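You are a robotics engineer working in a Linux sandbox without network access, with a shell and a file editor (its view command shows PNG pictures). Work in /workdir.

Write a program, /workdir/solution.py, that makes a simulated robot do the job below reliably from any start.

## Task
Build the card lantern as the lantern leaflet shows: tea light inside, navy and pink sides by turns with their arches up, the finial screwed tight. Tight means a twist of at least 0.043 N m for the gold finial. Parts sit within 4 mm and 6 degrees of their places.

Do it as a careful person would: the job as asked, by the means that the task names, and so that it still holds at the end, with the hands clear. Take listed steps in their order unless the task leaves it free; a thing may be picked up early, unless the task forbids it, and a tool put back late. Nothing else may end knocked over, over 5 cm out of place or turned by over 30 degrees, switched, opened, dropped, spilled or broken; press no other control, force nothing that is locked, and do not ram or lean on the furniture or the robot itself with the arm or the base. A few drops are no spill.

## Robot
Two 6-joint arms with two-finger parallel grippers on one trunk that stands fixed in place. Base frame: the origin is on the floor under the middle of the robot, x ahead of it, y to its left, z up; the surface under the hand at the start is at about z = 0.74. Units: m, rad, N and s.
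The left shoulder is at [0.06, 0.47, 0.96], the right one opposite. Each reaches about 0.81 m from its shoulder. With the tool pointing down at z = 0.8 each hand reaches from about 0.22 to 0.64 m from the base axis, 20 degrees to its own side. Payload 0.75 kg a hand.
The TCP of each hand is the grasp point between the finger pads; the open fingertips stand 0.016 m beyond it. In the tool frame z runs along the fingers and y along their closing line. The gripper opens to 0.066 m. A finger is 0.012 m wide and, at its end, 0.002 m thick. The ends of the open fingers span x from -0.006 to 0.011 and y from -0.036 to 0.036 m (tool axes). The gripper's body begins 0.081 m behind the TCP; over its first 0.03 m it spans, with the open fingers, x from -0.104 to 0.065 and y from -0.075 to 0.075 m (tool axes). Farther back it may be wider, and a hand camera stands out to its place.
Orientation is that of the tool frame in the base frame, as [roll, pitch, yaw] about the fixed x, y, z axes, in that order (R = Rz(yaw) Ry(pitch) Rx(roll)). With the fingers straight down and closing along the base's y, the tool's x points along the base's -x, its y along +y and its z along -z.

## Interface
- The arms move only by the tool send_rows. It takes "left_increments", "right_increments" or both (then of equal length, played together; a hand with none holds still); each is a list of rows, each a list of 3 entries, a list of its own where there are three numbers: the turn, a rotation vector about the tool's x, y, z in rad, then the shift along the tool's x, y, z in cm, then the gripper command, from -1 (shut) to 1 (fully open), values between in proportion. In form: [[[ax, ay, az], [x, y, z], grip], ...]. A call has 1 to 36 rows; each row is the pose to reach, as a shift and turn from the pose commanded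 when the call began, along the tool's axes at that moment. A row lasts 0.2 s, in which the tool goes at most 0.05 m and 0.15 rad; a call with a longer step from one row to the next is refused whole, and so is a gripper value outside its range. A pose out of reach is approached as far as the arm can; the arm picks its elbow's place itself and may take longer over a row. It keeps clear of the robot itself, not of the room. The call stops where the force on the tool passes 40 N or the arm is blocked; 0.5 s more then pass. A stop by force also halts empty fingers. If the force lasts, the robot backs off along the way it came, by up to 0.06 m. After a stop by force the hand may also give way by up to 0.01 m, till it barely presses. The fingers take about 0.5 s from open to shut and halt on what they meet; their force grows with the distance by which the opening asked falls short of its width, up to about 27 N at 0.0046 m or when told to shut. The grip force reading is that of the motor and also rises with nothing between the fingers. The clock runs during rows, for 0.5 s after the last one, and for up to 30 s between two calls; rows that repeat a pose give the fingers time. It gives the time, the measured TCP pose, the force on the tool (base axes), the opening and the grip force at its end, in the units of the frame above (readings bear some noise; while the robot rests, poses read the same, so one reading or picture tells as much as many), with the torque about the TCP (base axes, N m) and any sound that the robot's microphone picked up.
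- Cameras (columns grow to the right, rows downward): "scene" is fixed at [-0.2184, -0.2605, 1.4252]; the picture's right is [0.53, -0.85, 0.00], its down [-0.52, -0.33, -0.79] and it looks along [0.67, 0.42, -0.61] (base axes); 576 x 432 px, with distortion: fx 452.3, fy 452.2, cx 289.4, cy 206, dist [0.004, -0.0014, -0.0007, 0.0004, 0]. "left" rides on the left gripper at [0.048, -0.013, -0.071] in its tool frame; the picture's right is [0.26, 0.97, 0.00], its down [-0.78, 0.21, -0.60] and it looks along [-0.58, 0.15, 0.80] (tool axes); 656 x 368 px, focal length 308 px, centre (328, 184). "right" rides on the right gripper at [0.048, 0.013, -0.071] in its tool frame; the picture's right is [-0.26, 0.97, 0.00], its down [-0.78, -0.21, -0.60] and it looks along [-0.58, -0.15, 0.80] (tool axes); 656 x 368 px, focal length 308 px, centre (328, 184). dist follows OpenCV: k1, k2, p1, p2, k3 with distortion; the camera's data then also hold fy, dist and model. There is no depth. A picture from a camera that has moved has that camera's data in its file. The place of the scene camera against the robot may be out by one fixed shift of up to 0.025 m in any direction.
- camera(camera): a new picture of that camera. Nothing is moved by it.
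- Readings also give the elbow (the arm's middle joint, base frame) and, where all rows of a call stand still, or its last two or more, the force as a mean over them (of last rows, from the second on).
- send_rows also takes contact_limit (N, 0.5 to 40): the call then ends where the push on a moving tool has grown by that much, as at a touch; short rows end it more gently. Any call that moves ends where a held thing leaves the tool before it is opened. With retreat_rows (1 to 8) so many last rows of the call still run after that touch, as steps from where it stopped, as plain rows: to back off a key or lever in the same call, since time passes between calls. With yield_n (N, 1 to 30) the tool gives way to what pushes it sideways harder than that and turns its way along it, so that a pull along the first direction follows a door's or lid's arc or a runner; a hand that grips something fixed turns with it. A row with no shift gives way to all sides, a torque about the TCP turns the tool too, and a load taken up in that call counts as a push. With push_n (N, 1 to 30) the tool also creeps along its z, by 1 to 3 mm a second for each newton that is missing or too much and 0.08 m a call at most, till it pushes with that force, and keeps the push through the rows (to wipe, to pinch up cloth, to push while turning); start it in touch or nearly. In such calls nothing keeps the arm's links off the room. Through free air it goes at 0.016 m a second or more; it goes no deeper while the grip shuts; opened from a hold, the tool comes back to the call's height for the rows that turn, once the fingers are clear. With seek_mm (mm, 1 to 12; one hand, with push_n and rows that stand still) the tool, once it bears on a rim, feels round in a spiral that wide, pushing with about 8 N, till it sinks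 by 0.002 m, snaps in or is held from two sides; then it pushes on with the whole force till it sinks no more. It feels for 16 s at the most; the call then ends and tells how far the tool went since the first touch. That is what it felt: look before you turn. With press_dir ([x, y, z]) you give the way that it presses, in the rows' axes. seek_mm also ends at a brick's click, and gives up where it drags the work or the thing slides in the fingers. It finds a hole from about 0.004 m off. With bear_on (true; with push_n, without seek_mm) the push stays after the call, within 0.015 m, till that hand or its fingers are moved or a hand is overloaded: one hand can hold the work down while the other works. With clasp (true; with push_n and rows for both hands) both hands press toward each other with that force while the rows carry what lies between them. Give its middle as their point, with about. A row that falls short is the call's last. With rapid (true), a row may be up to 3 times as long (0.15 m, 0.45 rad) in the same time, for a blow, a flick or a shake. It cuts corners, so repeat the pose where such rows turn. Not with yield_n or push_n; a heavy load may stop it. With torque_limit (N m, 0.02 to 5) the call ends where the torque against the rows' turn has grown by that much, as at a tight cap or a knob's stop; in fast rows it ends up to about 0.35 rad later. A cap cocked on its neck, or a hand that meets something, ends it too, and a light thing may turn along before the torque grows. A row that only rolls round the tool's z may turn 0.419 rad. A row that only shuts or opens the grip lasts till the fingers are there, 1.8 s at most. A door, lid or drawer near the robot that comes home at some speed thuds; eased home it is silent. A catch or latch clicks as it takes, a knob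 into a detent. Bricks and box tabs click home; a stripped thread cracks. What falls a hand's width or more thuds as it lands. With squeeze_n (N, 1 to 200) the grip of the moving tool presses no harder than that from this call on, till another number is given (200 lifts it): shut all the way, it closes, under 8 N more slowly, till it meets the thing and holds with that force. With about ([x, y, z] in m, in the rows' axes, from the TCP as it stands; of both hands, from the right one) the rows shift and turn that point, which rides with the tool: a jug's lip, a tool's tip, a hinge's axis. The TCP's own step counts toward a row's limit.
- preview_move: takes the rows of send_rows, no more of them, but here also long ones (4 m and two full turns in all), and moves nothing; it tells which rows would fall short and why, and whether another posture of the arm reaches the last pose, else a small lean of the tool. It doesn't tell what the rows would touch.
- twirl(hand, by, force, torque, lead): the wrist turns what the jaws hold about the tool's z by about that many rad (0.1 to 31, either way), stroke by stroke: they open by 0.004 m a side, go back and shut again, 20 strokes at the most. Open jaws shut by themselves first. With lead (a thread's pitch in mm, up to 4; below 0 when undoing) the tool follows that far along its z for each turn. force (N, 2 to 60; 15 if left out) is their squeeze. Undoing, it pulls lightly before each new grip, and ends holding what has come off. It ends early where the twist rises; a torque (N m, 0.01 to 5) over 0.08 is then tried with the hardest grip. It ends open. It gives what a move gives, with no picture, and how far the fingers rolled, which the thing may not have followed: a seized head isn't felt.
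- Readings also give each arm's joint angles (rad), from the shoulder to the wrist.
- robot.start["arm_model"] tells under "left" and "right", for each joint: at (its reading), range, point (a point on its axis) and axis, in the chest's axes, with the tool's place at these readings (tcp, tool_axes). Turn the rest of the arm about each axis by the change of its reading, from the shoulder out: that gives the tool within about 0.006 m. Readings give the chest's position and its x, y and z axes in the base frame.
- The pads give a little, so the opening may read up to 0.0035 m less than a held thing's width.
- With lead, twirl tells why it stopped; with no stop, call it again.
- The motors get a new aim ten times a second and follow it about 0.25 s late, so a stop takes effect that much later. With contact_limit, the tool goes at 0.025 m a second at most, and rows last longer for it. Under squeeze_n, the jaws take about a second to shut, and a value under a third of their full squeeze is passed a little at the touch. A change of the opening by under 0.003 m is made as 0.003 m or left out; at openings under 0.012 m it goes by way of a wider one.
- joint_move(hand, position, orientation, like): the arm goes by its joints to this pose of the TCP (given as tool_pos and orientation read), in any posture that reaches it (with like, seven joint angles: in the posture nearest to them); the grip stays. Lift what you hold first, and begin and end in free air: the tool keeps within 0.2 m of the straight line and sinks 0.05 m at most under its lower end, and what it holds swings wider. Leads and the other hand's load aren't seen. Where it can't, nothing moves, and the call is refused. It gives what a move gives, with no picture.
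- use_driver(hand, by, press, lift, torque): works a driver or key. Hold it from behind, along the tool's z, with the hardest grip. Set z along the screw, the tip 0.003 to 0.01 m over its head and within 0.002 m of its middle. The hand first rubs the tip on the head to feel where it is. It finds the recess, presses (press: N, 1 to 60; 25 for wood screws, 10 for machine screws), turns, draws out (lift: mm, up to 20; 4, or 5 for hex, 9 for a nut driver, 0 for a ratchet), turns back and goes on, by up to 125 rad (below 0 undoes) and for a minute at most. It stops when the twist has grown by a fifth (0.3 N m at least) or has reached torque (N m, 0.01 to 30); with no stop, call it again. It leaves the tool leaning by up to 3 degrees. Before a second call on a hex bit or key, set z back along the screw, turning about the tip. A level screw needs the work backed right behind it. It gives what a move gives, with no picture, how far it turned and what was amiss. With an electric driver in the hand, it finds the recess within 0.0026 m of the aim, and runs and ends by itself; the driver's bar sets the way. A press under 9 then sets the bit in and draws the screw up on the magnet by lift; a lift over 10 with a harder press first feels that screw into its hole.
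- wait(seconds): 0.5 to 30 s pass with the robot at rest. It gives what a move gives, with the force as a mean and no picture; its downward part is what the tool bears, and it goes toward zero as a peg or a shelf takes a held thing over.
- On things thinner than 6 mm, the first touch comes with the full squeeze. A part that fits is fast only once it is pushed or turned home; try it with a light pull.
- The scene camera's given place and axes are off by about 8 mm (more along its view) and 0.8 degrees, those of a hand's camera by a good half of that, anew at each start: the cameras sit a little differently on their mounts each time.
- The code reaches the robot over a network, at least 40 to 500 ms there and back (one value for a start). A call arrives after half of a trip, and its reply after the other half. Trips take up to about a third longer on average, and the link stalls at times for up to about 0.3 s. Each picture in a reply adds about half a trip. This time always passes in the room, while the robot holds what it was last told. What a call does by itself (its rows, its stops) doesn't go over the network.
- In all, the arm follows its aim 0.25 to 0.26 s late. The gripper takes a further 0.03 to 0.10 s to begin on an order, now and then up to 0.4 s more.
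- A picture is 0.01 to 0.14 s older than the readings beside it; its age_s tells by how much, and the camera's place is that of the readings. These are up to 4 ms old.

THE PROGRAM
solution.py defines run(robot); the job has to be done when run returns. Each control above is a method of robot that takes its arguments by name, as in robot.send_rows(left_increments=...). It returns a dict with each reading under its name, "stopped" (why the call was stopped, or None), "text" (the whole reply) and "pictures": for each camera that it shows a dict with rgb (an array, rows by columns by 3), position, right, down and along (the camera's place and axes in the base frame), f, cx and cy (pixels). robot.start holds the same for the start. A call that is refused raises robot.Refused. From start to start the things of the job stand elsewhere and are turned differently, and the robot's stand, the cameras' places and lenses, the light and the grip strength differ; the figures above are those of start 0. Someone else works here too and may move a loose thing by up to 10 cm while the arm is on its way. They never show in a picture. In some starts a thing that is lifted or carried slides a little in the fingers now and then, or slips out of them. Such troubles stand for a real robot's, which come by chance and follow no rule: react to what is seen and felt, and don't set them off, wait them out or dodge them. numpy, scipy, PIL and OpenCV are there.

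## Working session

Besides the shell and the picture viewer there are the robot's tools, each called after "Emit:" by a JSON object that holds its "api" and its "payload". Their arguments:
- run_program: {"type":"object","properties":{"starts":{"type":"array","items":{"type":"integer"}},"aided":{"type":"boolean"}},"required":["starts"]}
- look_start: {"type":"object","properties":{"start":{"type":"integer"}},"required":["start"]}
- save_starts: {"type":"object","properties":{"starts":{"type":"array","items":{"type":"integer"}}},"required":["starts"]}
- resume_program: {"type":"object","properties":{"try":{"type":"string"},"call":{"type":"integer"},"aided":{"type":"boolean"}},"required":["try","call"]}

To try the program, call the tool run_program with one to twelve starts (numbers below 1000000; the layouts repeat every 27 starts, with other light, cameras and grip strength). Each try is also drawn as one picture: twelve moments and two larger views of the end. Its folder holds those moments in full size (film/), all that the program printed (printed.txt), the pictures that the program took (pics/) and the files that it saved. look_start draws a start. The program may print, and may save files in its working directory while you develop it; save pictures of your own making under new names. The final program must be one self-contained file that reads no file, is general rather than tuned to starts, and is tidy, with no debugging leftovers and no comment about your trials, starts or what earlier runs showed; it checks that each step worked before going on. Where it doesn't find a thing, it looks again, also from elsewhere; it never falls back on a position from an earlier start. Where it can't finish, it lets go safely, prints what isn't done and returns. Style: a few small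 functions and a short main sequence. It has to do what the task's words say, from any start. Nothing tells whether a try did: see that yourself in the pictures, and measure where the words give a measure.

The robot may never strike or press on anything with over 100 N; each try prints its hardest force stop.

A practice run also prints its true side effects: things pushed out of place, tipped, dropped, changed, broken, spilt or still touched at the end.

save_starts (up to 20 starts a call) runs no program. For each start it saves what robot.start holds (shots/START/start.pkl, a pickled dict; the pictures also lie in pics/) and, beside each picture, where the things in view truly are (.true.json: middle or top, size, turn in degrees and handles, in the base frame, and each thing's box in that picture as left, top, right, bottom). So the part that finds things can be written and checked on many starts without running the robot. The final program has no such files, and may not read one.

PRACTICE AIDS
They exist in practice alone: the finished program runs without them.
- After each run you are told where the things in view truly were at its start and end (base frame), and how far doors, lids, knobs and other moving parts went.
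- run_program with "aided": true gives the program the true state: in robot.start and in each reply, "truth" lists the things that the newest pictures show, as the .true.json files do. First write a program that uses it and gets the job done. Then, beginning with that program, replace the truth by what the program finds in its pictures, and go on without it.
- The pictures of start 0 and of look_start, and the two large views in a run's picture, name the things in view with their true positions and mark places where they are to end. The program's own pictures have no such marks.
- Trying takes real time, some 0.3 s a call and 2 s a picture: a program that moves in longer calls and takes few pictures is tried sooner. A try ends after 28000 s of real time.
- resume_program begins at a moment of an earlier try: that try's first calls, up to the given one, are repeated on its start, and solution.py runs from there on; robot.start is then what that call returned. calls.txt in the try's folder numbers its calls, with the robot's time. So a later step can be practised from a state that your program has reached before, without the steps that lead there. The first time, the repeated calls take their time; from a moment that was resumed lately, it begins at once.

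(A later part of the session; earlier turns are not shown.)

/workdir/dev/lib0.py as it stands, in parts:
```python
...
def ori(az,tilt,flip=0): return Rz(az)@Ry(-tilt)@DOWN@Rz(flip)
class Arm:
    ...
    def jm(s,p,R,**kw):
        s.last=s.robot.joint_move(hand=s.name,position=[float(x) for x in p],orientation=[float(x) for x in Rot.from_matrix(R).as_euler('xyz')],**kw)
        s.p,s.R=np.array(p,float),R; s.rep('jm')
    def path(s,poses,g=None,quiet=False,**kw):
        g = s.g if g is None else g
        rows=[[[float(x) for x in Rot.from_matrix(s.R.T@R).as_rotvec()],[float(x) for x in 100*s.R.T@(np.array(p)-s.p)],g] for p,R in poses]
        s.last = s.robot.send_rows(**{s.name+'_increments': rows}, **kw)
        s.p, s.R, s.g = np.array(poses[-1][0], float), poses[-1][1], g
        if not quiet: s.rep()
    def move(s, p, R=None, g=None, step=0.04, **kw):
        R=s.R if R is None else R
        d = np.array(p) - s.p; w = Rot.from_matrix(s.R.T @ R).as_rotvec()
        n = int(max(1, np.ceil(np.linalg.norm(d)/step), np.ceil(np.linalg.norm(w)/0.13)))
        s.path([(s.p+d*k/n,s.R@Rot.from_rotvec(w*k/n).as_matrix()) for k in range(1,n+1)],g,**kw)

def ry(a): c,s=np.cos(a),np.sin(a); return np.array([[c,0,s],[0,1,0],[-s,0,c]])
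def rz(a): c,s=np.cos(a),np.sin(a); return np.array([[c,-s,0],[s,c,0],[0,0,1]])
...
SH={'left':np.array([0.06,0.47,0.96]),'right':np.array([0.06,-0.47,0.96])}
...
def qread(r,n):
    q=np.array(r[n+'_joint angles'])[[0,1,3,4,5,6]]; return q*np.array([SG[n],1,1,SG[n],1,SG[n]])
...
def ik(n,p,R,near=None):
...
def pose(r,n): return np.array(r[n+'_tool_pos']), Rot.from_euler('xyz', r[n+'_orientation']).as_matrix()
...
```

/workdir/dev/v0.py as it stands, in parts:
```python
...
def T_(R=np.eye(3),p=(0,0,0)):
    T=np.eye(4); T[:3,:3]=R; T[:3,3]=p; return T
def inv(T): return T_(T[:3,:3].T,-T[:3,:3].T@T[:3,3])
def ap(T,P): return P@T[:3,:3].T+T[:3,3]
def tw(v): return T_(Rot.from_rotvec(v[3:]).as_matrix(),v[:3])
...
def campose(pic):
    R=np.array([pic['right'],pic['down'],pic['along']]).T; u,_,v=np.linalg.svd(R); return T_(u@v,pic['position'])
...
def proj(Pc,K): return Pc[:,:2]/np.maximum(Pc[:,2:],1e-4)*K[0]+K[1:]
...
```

```bash
cd /workdir
cat > solution.py <<'E'
import sys; sys.path.insert(0,'/workdir/dev')
from lib0 import *
def run(robot):
    L, R = Arm(robot,'left'), Arm(robot,'right')
    log=[]
    def shot(a,tag):
        r = robot.camera(camera=a.name); log.append(dict(arm=a.name,tag=tag,read={k:v for k,v in last[0].items() if k not in('text',)},pic=r['pictures'][a.name]))
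    last=[None]
    R.jm([0.30,-0.22,1.0],ori(90,10))
    L.jm([0.36,0.25,1.0],ori(0,0))
    R.move([0.34,-0.10,1.0],ori(75,55))
    L.move([0.36,0.10,0.96],ori(0,0),g=0); last[0]=L.last; shot(R,'side')
    L.move(L.p,ori(-90,0)); last[0]=L.last; shot(R,'front')
    L.move(L.p,ori(-140,0)); last[0]=L.last; shot(R,'obl')
    L.move(L.p,ori(0,0),g=-1)
    L.move(L.p,ori(90,0)); last[0]=L.last; shot(R,'back')
    L.move([0.36,0.25,1.0],ori(0,0),g=1)
    for tl,tr in ((60,60),(60,45),(45,45),(45,30),(30,30)):
        R.move([0.40,-0.03,1.0],ori(90,tr),g=-0.9)
        L.move([0.40,0.12,1.0],ori(-90,tl),g=0)
        Rl=L.R
        rows=[[[0,0,0],[float(v) for v in Rl.T@[0,-k*0.5,0]],0] for k in range(1,33)]
        print(tl,tr,robot.preview_move(left_increments=rows)['text'][:600])
        L.move([0.40,0.2,1.0])
    pickle.dump(log,open('log.pkl','wb'))
E
```

```text
(no output)
```

Emit:
{"api": "run_program", "payload": {"starts": [0]}}

```text
start 0: the program ran to its end; ended at 44 s after 33 calls; force stops 0; side effects: none; picture: runs/007_start0/film.png
truly, at the start (base frame, m): grooved post middle [0.518, 0.171, 0.81], turned -60.0 degrees; grooved post middle [0.518, 0.223, 0.81], turned -60.0 degrees; grooved post middle [0.518, 0.275, 0.81], turned -60.0 degrees; grooved post middle [0.576, 0.171, 0.81], turned -60.0 degrees; grooved post middle [0.576, 0.223, 0.81], turned -60.0 degrees; grooved post middle [0.576, 0.275, 0.81], turned -60.0 degrees; navy star side middle [0.514, -0.12, 0.8], turned -90.0 degrees; pink flower side middle [0.514, -0.196, 0.8], turned -90.0 degrees; navy star side middle [0.514, -0.272, 0.8], turned -90.0 degrees; pink flower side middle [0.58, -0.12, 0.8], turned -90.0 degrees; navy star side middle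 [0.58, -0.196, 0.8], turned -90.0 degrees; pink flower side middle [0.58, -0.272, 0.8], turned -90.0 degrees; battery tea light middle [0.365, 0.052, 0.768], turned -90.0 degrees; crown ring middle [0.385, 0.215, 0.762], turned -90.0 degrees; lantern roof middle [0.347, -0.183, 0.78], turned 177.0 degrees; gold finial middle [0.394, -0.042, 0.761], turned 132.0 degrees
truly, at the end (base frame, m): grooved post middle [0.518, 0.171, 0.81], turned -60.0 degrees; grooved post middle [0.518, 0.223, 0.81], turned -60.0 degrees; grooved post middle [0.518, 0.275, 0.81], turned -60.0 degrees; grooved post middle [0.576, 0.171, 0.81], turned -60.0 degrees; grooved post middle [0.576, 0.223, 0.81], turned -60.0 degrees; grooved post middle [0.576, 0.275, 0.81], turned -60.0 degrees; navy star side middle [0.514, -0.12, 0.8], turned -90.0 degrees; pink flower side middle [0.514, -0.196, 0.8], turned -90.0 degrees; navy star side middle [0.514, -0.272, 0.8], turned -90.0 degrees; pink flower side middle [0.58, -0.12, 0.8], turned -90.0 degrees; navy star side middle [0.58, -0.196, 0.8], turned -90.0 degrees; pink flower side middle [0.58, -0.272, 0.8], turned -90.0 degrees; battery tea light middle [0.365, 0.052, 0.768], turned -90.0 degrees; crown ring middle [0.385, 0.215, 0.762], turned -90.0 degrees; lantern roof middle [0.347, -0.183, 0.78], turned 177.0 degrees; gold finial middle [0.394, -0.042, 0.761], turned 132.0 degrees
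.1  0.96] err mm [-3.3  4.9 -7.7] deg [ 0.72  0.8  -0.21] F [-6.9, 9.4, -2.1] 
 left t 10.9 cmd [0.36 0.1  0.96] err mm [-1.2  2.3 -7. ] deg [0.8 0.9 0.3] F [-5.3, 6.7, -2.1] 
 left t 13.0 cmd [0.36 0.1  0.96] err mm [-1.2  2.6 -6.9] deg [0.91 0.92 0.56] F [-6.0, 8.3, -2.8] 
 left t 17.5 cmd [0.36 0.1  0.96] err mm [-0.5  1.2 -7.3] deg [ 0.61  0.57 -0.38] F [-0.6, 0.8, 0.7] 
 left t 20.6 cmd [0.36 0.1  0.96] err mm [-0.5  1.3 -7.4] deg [ 0.63  0.72 -0.18] F [-1.6, 1.9, -0.5] 
 left t 23.9 cmd [0.36 0.25 1.  ] err mm [ -0.3  -2.  -10.6] deg [0.83 1.09 0.2 ] F [8.4, -6.1, 1.1] 
 right t 25.1 cmd [ 0.4  -0.03  1.  ] err mm [ -3.6  -2.5 -10.6] deg [-0.97  0.99 -0.42] F [-6.6, -5.1, -0.2] 
 left t 28.7 cmd [0.4  0.12 1.  ] err mm [-3.8  2.1 -8.2] deg [ 0.98  0.78 -0.21] F [-6.6, 3.4, 0.0] 
60 60 every row is in reach
 left t 30.0 cmd [0.4 0.2 1. ] err mm [ 1.   0.2 -9. ] deg [0.5  1.27 0.32] F [8.4, -3.1, -1.7] 
 right t 31.2 cmd [ 0.4  -0.03  1.  ] err mm [-1.9 -2.5 -9.3] deg [-0.59  0.72 -0.33] F [-7.8, -6.9, -1.0] 
 left t 32.4 cmd [0.4  0.12 1.  ] err mm [-4.   3.6 -9. ] deg [ 0.81  0.72 -0.4 ] F [-6.2, 4.4, -0.5] 
60 45 every row is in reach
 left t 33.6 cmd [0.4 0.2 1. ] err mm [  2.5   0.  -10.6] deg [0.5  1.27 0.26] F [9.5, -2.2, -3.9] 
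 right t 34.4 cmd [ 0.4  -0.03  1.  ] err mm [-1.3 -2.4 -9.1] deg [-0.71  0.52 -0.08] F [-7.9, -6.5, 0.0] 
 left t 35.6 cmd [0.4  0.12 1.  ] err mm [-3.4  2.3 -7.9] deg [0.58 1.21 0.02] F [-7.2, 4.3, 0.7] 
45 45 every row is in reach
 left t 36.8 cmd [0.4 0.2 1. ] err mm [  2.1  -0.8 -10.8] deg [0.98 1.14 0.39] F [9.9, -4.0, -0.1] 
 right t 38.0 cmd [ 0.4  -0.03  1.  ] err mm [-2.  -1.9 -8.6] deg [-0.6   0.88 -0.2 ] F [-8.8, -9.0, -2.8] 
 left t 39.2 cmd [0.4  0.12 1.  ] err mm [-3.9  4.4 -8.4] deg [ 0.82  1.05 -0.04] F [-7.3, 5.2, -1.5] 
45 30 every row is in reach
 left t 40.4 cmd [0.4 0.2 1. ] err mm [  2.6   0.8 -12.2] deg [0.98 1.14 0.28] F [8.6, -4.9, -1.1] 
 right t 41.1 cmd [ 0.4  -0.03  1.  ] err mm [-1.5 -2.1 -8.5] deg [-0.83  0.78 -0.09] F [-7.5, -8.0, -1.1] 
 left t 42.3 cmd [0.4  0.12 1.  ] err mm [-4.3  1.4 -9.1] deg [ 0.38  0.78 -0.03] F [-8.4, 5.6, -2.3] 
30 30 left hand would fall short: row 29, 30, 31, 32 (row 29: the arm would meet the other arm; short by 0.007 m and 0.0 rad; no clear posture reaches the last pose from here; it does with the tool turned by [-0.192, -0.157, 0.087] rad about the base axes)
 left t 43.5 cmd [0.4 0.2 1. ] err mm [  0.9   1.1 -10.3] deg [0.77 0.88 0.2 ] F [8.9, -5.4, 0.6]
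```

```bash
cd /workdir; cat > dev/a7.py <<'E'
import sys; sys.path.insert(0,'dev')
from v0 import *; import lib0, pickle
K=np.array([308,327.5,183.5])
log=pickle.load(open('runs/007_start0/log.pkl','rb')); ims=[]
for l in log:
    p,R=lib0.pose(l['read'],'left'); Tco=tw(np.r_[0.001,0.002,0,np.radians([1.5,-0.5,2.4])])@inv(campose(l['pic']))@T_(R,p)
    im=cv2.resize((255*(l['pic']['rgb'][::-1,::-1,::-1]/255.)**0.6).astype('uint8'),None,fx=1.4,fy=1.4)
    ax=0 if l['tag']=='side' else 1
    for a in np.arange(-0.1,0.101,0.02):
        for z in np.arange(-0.2,0.021,0.02):
            P=np.zeros((1,3)); P[0,ax]=a; P[0,2]=z; u=(np.array([655,367])-proj(ap(Tco,P),K)[0])*1.4
            cv2.circle(im,tuple(int(v) for v in u),2,(0,0,255) if abs(a)>1e-6 and abs(z)>1e-6 else (0,255,255),-1)
    ims.append(im)
cv2.imwrite('dev/a.png',np.vstack([np.hstack(ims[:2]),np.hstack(ims[2:])]))
E
python3 dev/a7.py
```

```text
(no output)
```

View /workdir/dev/a.png

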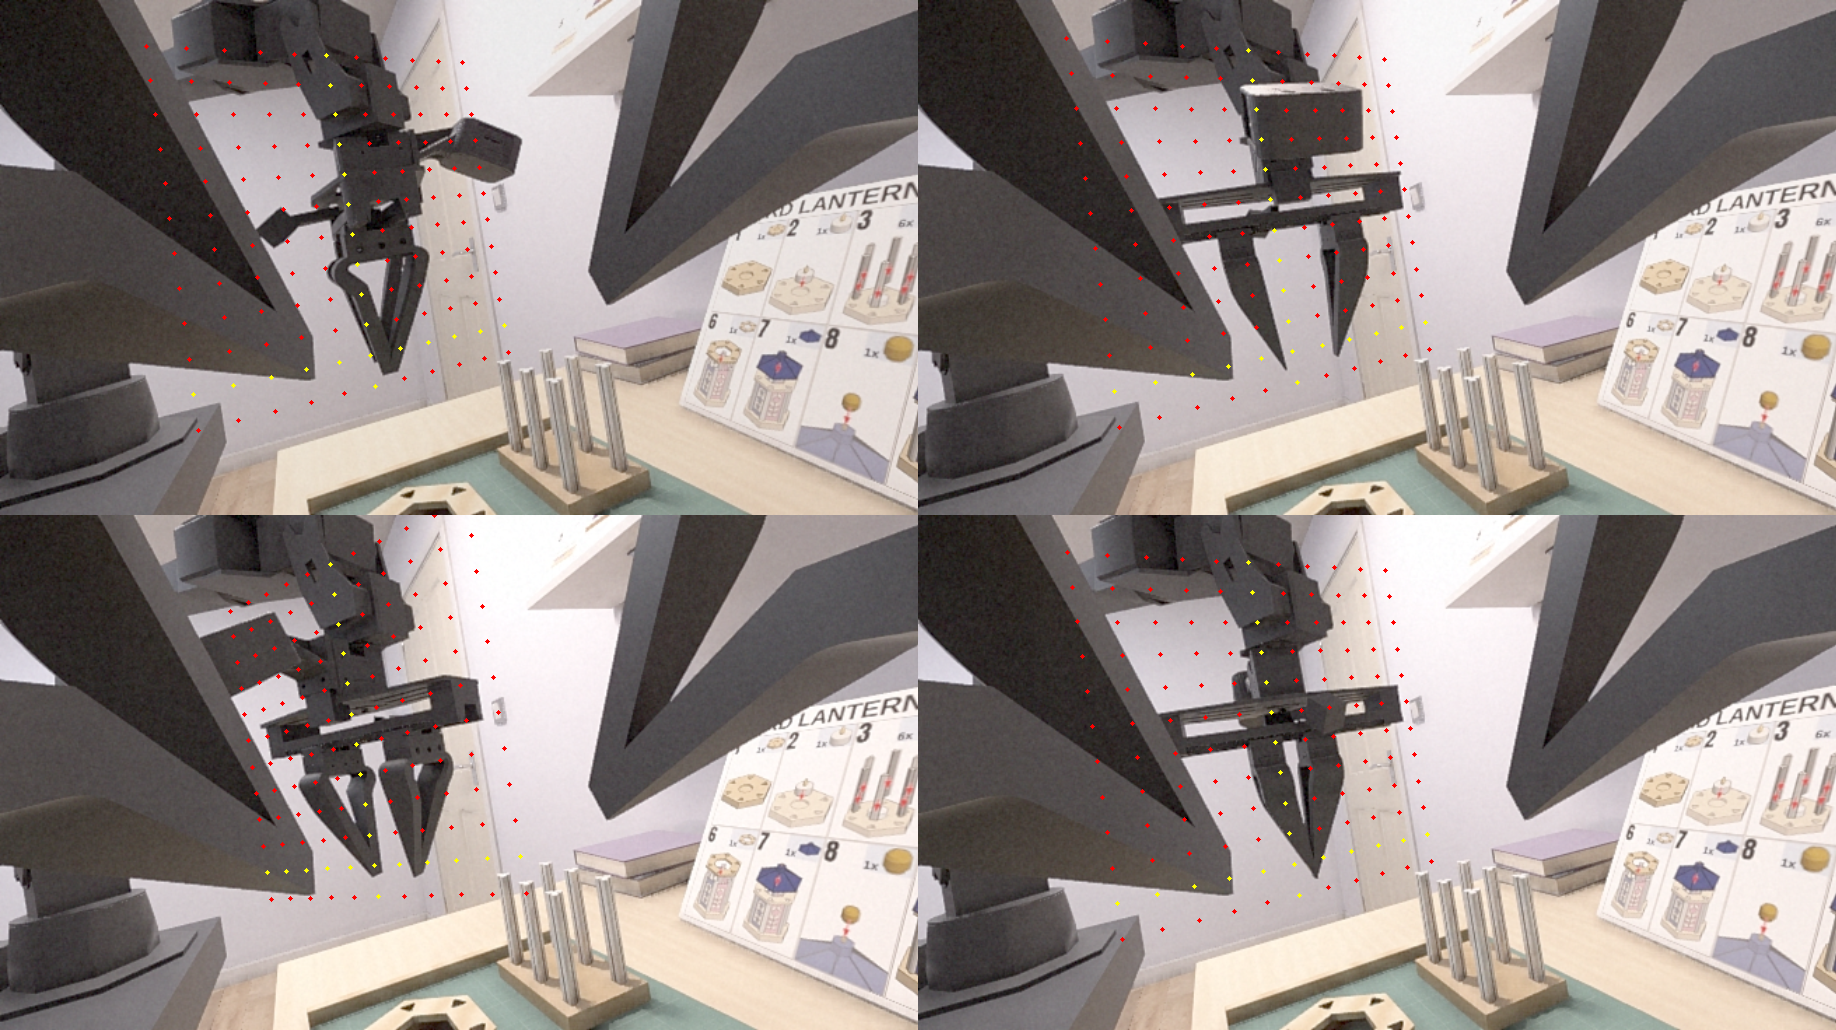

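```bash
cd /workdir; cat > dev/a8.py <<'E'
import sys; sys.path.insert(0,'dev')
from lib0 import *
from scipy.optimize import least_squares
np.set_printoptions(precision=3,suppress=True,linewidth=150)
D=[]
for st in (0,1):
    for x in pickle.load(open(f'runs/005_start{st}/log.pkl','rb'))[::3]: D.append((x[0],x[3]))
for l in pickle.load(open('runs/006_start0/log.pkl','rb')): D+=[(l['arm'],l['read'])]*3
def res(x):
    o=[]
    for n,r in D:
        q=qread(r,n); A=rz(q[0]); B=A@ry(q[1]+q[2]); R=B@rz(q[3])@ry(q[4])@rz(q[5])
        p=np.array([x[4],np.sign(SH[n][1])*x[5],x[6]])+A@ry(q[1])@[x[0],0,x[1]]+x[2]*B[:,2]+x[3]*R[:,2]
        pm,Rm=pose(r,n); o.append(np.r_[p-pm,Rot.from_matrix(R@Rm.T).as_rotvec()*.3])
    return np.ravel(o)*1000
r=least_squares(res,[.06,.3,.3,.2,.06,.47,.96]); print(r.x*1000,r.fun.reshape(-1,6).std(0),r.fun.reshape(-1,6).mean(0))
log=pickle.load(open('runs/006_start0/log.pkl','rb'))
for l in log[4:10]+log[30:36]: print(l['read'][l['arm']+'_tool_pos'],l['read'][l['arm']+'_orientation'],l['pic']['position'],l['pic']['along'],l['read'][l['arm']+'_joint angles'])
E
python3 dev/a8.py | sed 's/np.float64//g'
```

```text
[ 59.558 300.028 300.121 199.669  59.97  470.072 959.872] [0.267 0.272 0.392 0.326 0.329 0.357] [ 0.    -0.001  0.    -0.032  0.151  0.014]
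[0.4189, -0.024, 0.8283] [-3.126, -0.016, -3.14] [ 0.371 -0.01   0.899] [ 0.565 -0.167 -0.808] [0.892, 0.972, 0.0, 0.771, 0.002, 1.421, 0.89]
[0.4185, -0.023, 0.8287] [-3.124, -0.016, -3.142] [ 0.371 -0.009  0.9  ] [ 0.565 -0.167 -0.808] [0.895, 0.977, 0.0, 0.761, 0.002, 1.428, 0.894]
[0.419, -0.0221, 0.8266] [-3.13, -0.01, 3.142] [ 0.371 -0.009  0.897] [ 0.568 -0.163 -0.807] [0.895, 0.977, 0.0, 0.77, 0.002, 1.414, 0.894]
[0.4187, -0.0221, 0.8265] [-3.13, -0.012, 3.142] [ 0.371 -0.009  0.897] [ 0.567 -0.164 -0.807] [0.895, 0.977, 0.0, 0.77, 0.002, 1.414, 0.894]
[0.4185, -0.0221, 0.8264] [-3.128, -0.014, -3.141] [ 0.371 -0.008  0.897] [ 0.567 -0.164 -0.808] [0.895, 0.977, 0.0, 0.768, 0.003, 1.415, 0.894]
[0.4181, -0.0227, 0.8255] [-3.126, -0.014, 3.14] [ 0.37  -0.009  0.896] [ 0.566 -0.167 -0.807] [0.895, 0.977, 0.0, 0.771, 0.002, 1.414, 0.895]
[0.4736, 0.0309, 0.8187] [-3.138, 0.197, 2.45] [0.419 0.06  0.879] [ 0.653 -0.346 -0.674] [0.822, 0.922, 0.0, 0.915, -0.024, 1.11, 0.138]
[0.4739, 0.0315, 0.8168] [-3.142, 0.195, 2.445] [0.419 0.061 0.877] [ 0.652 -0.345 -0.675] [0.822, 0.925, 0.0, 0.916, -0.028, 1.108, 0.136]
[0.4743, 0.0318, 0.8157] [3.138, 0.197, 2.445] [0.419 0.061 0.876] [ 0.654 -0.345 -0.673] [0.822, 0.927, 0.0, 0.92, -0.03, 1.103, 0.136]
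[0.4728, 0.0335, 0.8135] [3.138, 0.183, 2.445] [0.418 0.062 0.874] [ 0.647 -0.338 -0.683] [0.822, 0.93, 0.0, 0.918, -0.03, 1.114, 0.136]
[0.4734, 0.0329, 0.8134] [3.136, 0.189, 2.443] [0.419 0.062 0.874] [ 0.65  -0.341 -0.679] [0.822, 0.93, 0.0, 0.918, -0.031, 1.107, 0.136]
[0.4733, 0.033, 0.8119] [3.138, 0.19, 2.445] [0.418 0.062 0.872] [ 0.65  -0.342 -0.678] [0.822, 0.93, 0.0, 0.923, -0.03, 1.101, 0.136]
```

```bash
cd /workdir; ls; ls dev runs; cat dev/lib0.py; cat dev/v0.py
```

```text
dev
pics
runs
shots
solution.py
start0
dev:
__pycache__
a.png
a1.py
a2.py
a3.py
a4.py
a5.py
a6.py
a7.py
a8.py
b.png
geo.pkl
geo.py
geo2.py
geo3.pkl
geo3.py
lib0.py
m0.png
m1.png
m2.png
mont.py
plt.py
sheet.py
show.py
tr.py
v0.py
zoom.py

runs:
003_start0
004_start0
005_start0
005_start1
006_start0
007_start0
import numpy as np, pickle
from scipy.spatial.transform import Rotation as Rot
DOWN = np.diag([-1., 1., -1.])
def Rz(a): return Rot.from_euler('z', a, degrees=True).as_matrix()
def Ry(a): return Rot.from_euler('y', a, degrees=True).as_matrix()
def ori(az,tilt,flip=0): return Rz(az)@Ry(-tilt)@DOWN@Rz(flip)
class Arm:
    def __init__(s, robot, name):
        s.robot, s.name = robot, name
        s.last = robot.start
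        s.p, s.R = s.read()
        s.g = 1.0
    def read(s):
        r = s.last
        return np.array(r[s.name+'_tool_pos']), Rot.from_euler('xyz', r[s.name+'_orientation']).as_matrix()
    def rep(s,tag=''):
        pm, Rm = s.read()
        print(tag,s.name, 't',s.last['time'],'cmd', np.round(s.p,4), 'err mm', np.round((pm-s.p)*1000,1), 'deg', np.round(np.degrees(Rot.from_matrix(Rm@s.R.T).as_rotvec()),2), 'F',s.last[s.name+'_contact_force'],s.last['stopped'] or '')
    def jm(s,p,R,**kw):
        s.last=s.robot.joint_move(hand=s.name,position=[float(x) for x in p],orientation=[float(x) for x in Rot.from_matrix(R).as_euler('xyz')],**kw)
        s.p,s.R=np.array(p,float),R; s.rep('jm')
    def path(s,poses,g=None,quiet=False,**kw):
        g = s.g if g is None else g
        rows=[[[float(x) for x in Rot.from_matrix(s.R.T@R).as_rotvec()],[float(x) for x in 100*s.R.T@(np.array(p)-s.p)],g] for p,R in poses]
        s.last = s.robot.send_rows(**{s.name+'_increments': rows}, **kw)
        s.p, s.R, s.g = np.array(poses[-1][0], float), poses[-1][1], g
        if not quiet: s.rep()
    def move(s, p, R=None, g=None, step=0.04, **kw):
        R=s.R if R is None else R
        d = np.array(p) - s.p; w = Rot.from_matrix(s.R.T @ R).as_rotvec()
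        n = int(max(1, np.ceil(np.linalg.norm(d)/step), np.ceil(np.linalg.norm(w)/0.13)))
        s.path([(s.p+d*k/n,s.R@Rot.from_rotvec(w*k/n).as_matrix()) for k in range(1,n+1)],g,**kw)

def ry(a): c,s=np.cos(a),np.sin(a); return np.array([[c,0,s],[0,1,0],[-s,0,c]])
def rz(a): c,s=np.cos(a),np.sin(a); return np.array([[c,-s,0],[s,c,0],[0,0,1]])
SG={'left':-1,'right':1}
SH={'left':np.array([0.06,0.47,0.96]),'right':np.array([0.06,-0.47,0.96])}
HAND=0.1997
# q: unsigned convention (azimuth, shoulder, elbow, roll, pitch, roll)
def qread(r,n):
    q=np.array(r[n+'_joint angles'])[[0,1,3,4,5,6]]; return q*np.array([SG[n],1,1,SG[n],1,SG[n]])
def fk(n,q):
    A=rz(q[0]); B=A@ry(q[1]+q[2]); R=B@rz(q[3])@ry(q[4])@rz(q[5])
    return SH[n]+A@ry(q[1])@[0.06,0,0.3]+0.3*B[:,2]+HAND*R[:,2],R
def ik(n,p,R,near=None):
    w=np.array(p)-HAND*R[:,2]-SH[n]; L=np.hypot(.06,.3); d=np.linalg.norm(w)
    c=(d*d-L*L-.09)/(2*L*.3)
    if c>1: return None
    bend=np.arccos(c); off=np.arctan2(.06,.3)
    q0=np.arctan2(w[1],w[0]); up=np.arctan2(np.hypot(w[0],w[1]),w[2])-np.arctan2(.3*np.sin(bend),L+.3*np.cos(bend))
    M=(rz(q0)@ry(up+bend)).T@R
    q=np.array([q0,up-off,bend+off,np.arctan2(M[1,2],M[0,2]),np.arccos(np.clip(M[2,2],-1,1)),np.arctan2(M[2,1],-M[2,0])])
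    if near is not None:
        alt=q*[1,1,1,1,-1,1]+[0,0,0,np.pi,0,np.pi]
        c=[near+(x-near+np.pi)%(2*np.pi)-np.pi for x in (q,alt)]
        q=min(c,key=lambda x:np.abs(x-near).sum())
    return q
def pose(r,n): return np.array(r[n+'_tool_pos']), Rot.from_euler('xyz', r[n+'_orientation']).as_matrix()
def jac(n,q):
    p,R=fk(n,q); J=np.zeros((6,6))
    for i in range(6):
        d=np.zeros(6); d[i]=1e-6; p2,R2=fk(n,q+d)
        J[:3,i]=(p2-p)/1e-6; J[3:,i]=Rot.from_matrix(R2@R.T).as_rotvec()/1e-6
    return J
import numpy as np, cv2
from scipy.spatial.transform import Rotation as Rot
def T_(R=np.eye(3),p=(0,0,0)):
    T=np.eye(4); T[:3,:3]=R; T[:3,3]=p; return T
def inv(T): return T_(T[:3,:3].T,-T[:3,:3].T@T[:3,3])
def ap(T,P): return P@T[:3,:3].T+T[:3,3]
def tw(v): return T_(Rot.from_rotvec(v[3:]).as_matrix(),v[:3])
def untw(T): return np.r_[T[:3,3],Rot.from_matrix(T[:3,:3]).as_rotvec()]
def Z(deg,p=(0,0,0)): return T_(Rot.from_euler('z',deg,degrees=True).as_matrix(),p)
def campose(pic):
    R=np.array([pic['right'],pic['down'],pic['along']]).T; u,_,v=np.linalg.svd(R); return T_(u@v,pic['position'])
def ngon(r,n,ph=0): a=np.radians(ph)+2*np.pi*np.arange(n)/n; return r*np.c_[np.cos(a),np.sin(a)]
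def rect(x0,x1,y0,y1): return np.array([[x0,y0],[x1,y0],[x1,y1],[x0,y1]],float)
def tri(a,b):
    # faces at distance a (normals 0,120,240), corner flats at b
    h=(b-a*0.5)/np.sin(np.pi/3); P=[]
    for k in range(3):
        R=Z(120*k)[:2,:2]; P+= [R@[a,-h],R@[a,h]]
    return np.array(P)
class Shape:
    def __init__(s): s.E=[]; s.solids=[]
    def edge(s,a,b,n1,n2,smooth=0,tag=0): s.E.append(np.r_[a,b,n1,n2,smooth,tag])
    def loft(s,rings,T=np.eye(4),smooth=False,solid=True,skip=(),tag=0,sides=True):
        V=[ap(T,np.c_[P,np.full(len(P),z)]) for P,z in rings]; up=T[:3,2]; N=[]
        for A,B in zip(V,V[1:]):
            n=np.cross(np.roll(A,-1,0)-A+np.roll(B,-1,0)-B,B-A); N.append(n/np.linalg.norm(n,axis=1)[:,None])
        m=len(V[0]); F=[np.tile(-up,(m,1))]+N+[np.tile(up,(m,1))]
        for k,A in enumerate(V):
            if k in skip: continue
            for i in range(m): s.edge(A[i],A[(i+1)%m],F[k][i],F[k+1][i],F[k][i]@F[k+1][i]>0.9,tag)
        if sides:
          for k,n in enumerate(N):
            for i in range(m): s.edge(V[k][i],V[k+1][i],n[i-1],n[i],smooth,tag)
        if solid:
            n=np.vstack(N+[-up,up]); p=np.vstack(V[:-1]+[V[0][0],V[-1][0]]); s.solids.append(np.c_[n,-(n*p).sum(1)])
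        return s
    def rim(s,P,z,T=np.eye(4),tag=0):
        A=ap(T,np.c_[P,np.full(len(P),z)])
        for i in range(len(A)): s.edge(A[i],A[(i+1)%len(A)],T[:3,2],T[:3,2],0,tag)
        return s
    def done(s): s.E=np.array(s.E); return s
def proj(Pc,K): return Pc[:,:2]/np.maximum(Pc[:,2:],1e-4)*K[0]+K[1:]
def hidden(P,eye,solids,eps=3e-4):
    h=np.zeros(len(P),bool)
    for S in solids:
        a=S[:,:3]@eye+S[:,3]+eps; b=P@S[:,:3].T+S[:,3]+eps
        with np.errstate(divide='ignore',invalid='ignore'): t=a/(a-b)
        t0=np.where((a>0)&(b<=0),t,0).max(1); t1=np.where((a<=0)&(b>0),t,1).min(1)
        h|=(t0<t1)&~((a>0)&(b>0)).any(1)
    return h
def samples(shape,Tco,K,size,gap=3.0,trim=1.5):
    E=shape.E; eye=inv(Tco)[:3,3]; a,b=E[:,:3],E[:,3:6]
    v=eye-(a+b)/2; v/=np.linalg.norm(v,axis=1)[:,None]
    f1=(v*E[:,6:9]).sum(1)>0; f2=(v*E[:,9:12]).sum(1)>0
    A,B=ap(Tco,a),ap(Tco,b)
    ok=np.where(E[:,12]>0,f1!=f2,f1|f2)&(np.maximum(A[:,2],B[:,2])>0.02)
    L=np.linalg.norm(b-a,axis=1)*K[0]/np.maximum((A[:,2]+B[:,2])/2,0.06)
    ok2=np.minimum(A[:,2],B[:,2])>0.02
    L=np.where(ok2,np.minimum(np.linalg.norm(proj(A,K)-proj(B,K),axis=1),900),L)
    n=np.where(ok&(L>1.5),np.maximum(((L-2*trim)/gap).astype(int),1),0)
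    i=np.repeat(np.arange(len(E)),n); k=np.arange(len(i))-np.repeat(np.cumsum(n)-n,n)
    t=0.5+((k+0.5)/n[i]-0.5)*np.maximum(1-2*trim/L[i],0)
    P=a[i]+(b-a)[i]*t[:,None]; Pc=ap(Tco,P); u=proj(Pc,K)
    d=proj(Pc+(B-A)[i]*1e-3,K)-u; d/=np.linalg.norm(d,axis=1)[:,None]+1e-12
    keep=(Pc[:,2]>0.02)&(u>3).all(1)&(u<np.array(size)-4).all(1)
    return i[keep],t[keep],P[keep],u[keep],np.c_[-d[:,1],d[:,0]][keep]
def profile(img,u,n,r,step=0.5):
    s=np.arange(-r,r+step/2,step); d=np.c_[n[:,1],-n[:,0]]; out=0
    for o in (-1,0,1):
        q=(u+o*d)[:,None]+n[:,None]*s[None,:,None]
        out=out+cv2.remap(img,q[...,0].astype('f'),q[...,1].astype('f'),cv2.INTER_CUBIC,borderMode=cv2.BORDER_REPLICATE)/3
    return s,out
from scipy.ndimage import gaussian_filter1d
def peaks(img,u,n,r,thr=3.0):
    s,pr=profile(img,u,n,r+2)
    g=np.linalg.norm(gaussian_filter1d(pr,1.2,axis=1,order=1).reshape(len(u),len(s),-1),axis=2)*2
    a,b,c=g[:,:-2],g[:,1:-1],g[:,2:]; pk=(b>a)&(b>=c)&(b>thr)&(np.abs(s[1:-1])<=r)
    off=s[1:-1]+0.25*(a-c)/np.minimum(a-2*b+c,-1e-6)
    return off,np.where(pk,b,0)
def match(img,u,n,r):
    off,g=peaks(img,u,n,r)
    sc=np.sqrt(g)*np.exp(-0.5*(np.clip(off,-99,99)/(0.7*r))**2); j=sc.argmax(1); k=np.arange(len(u))
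    return off[k,j],g[k,j]
```

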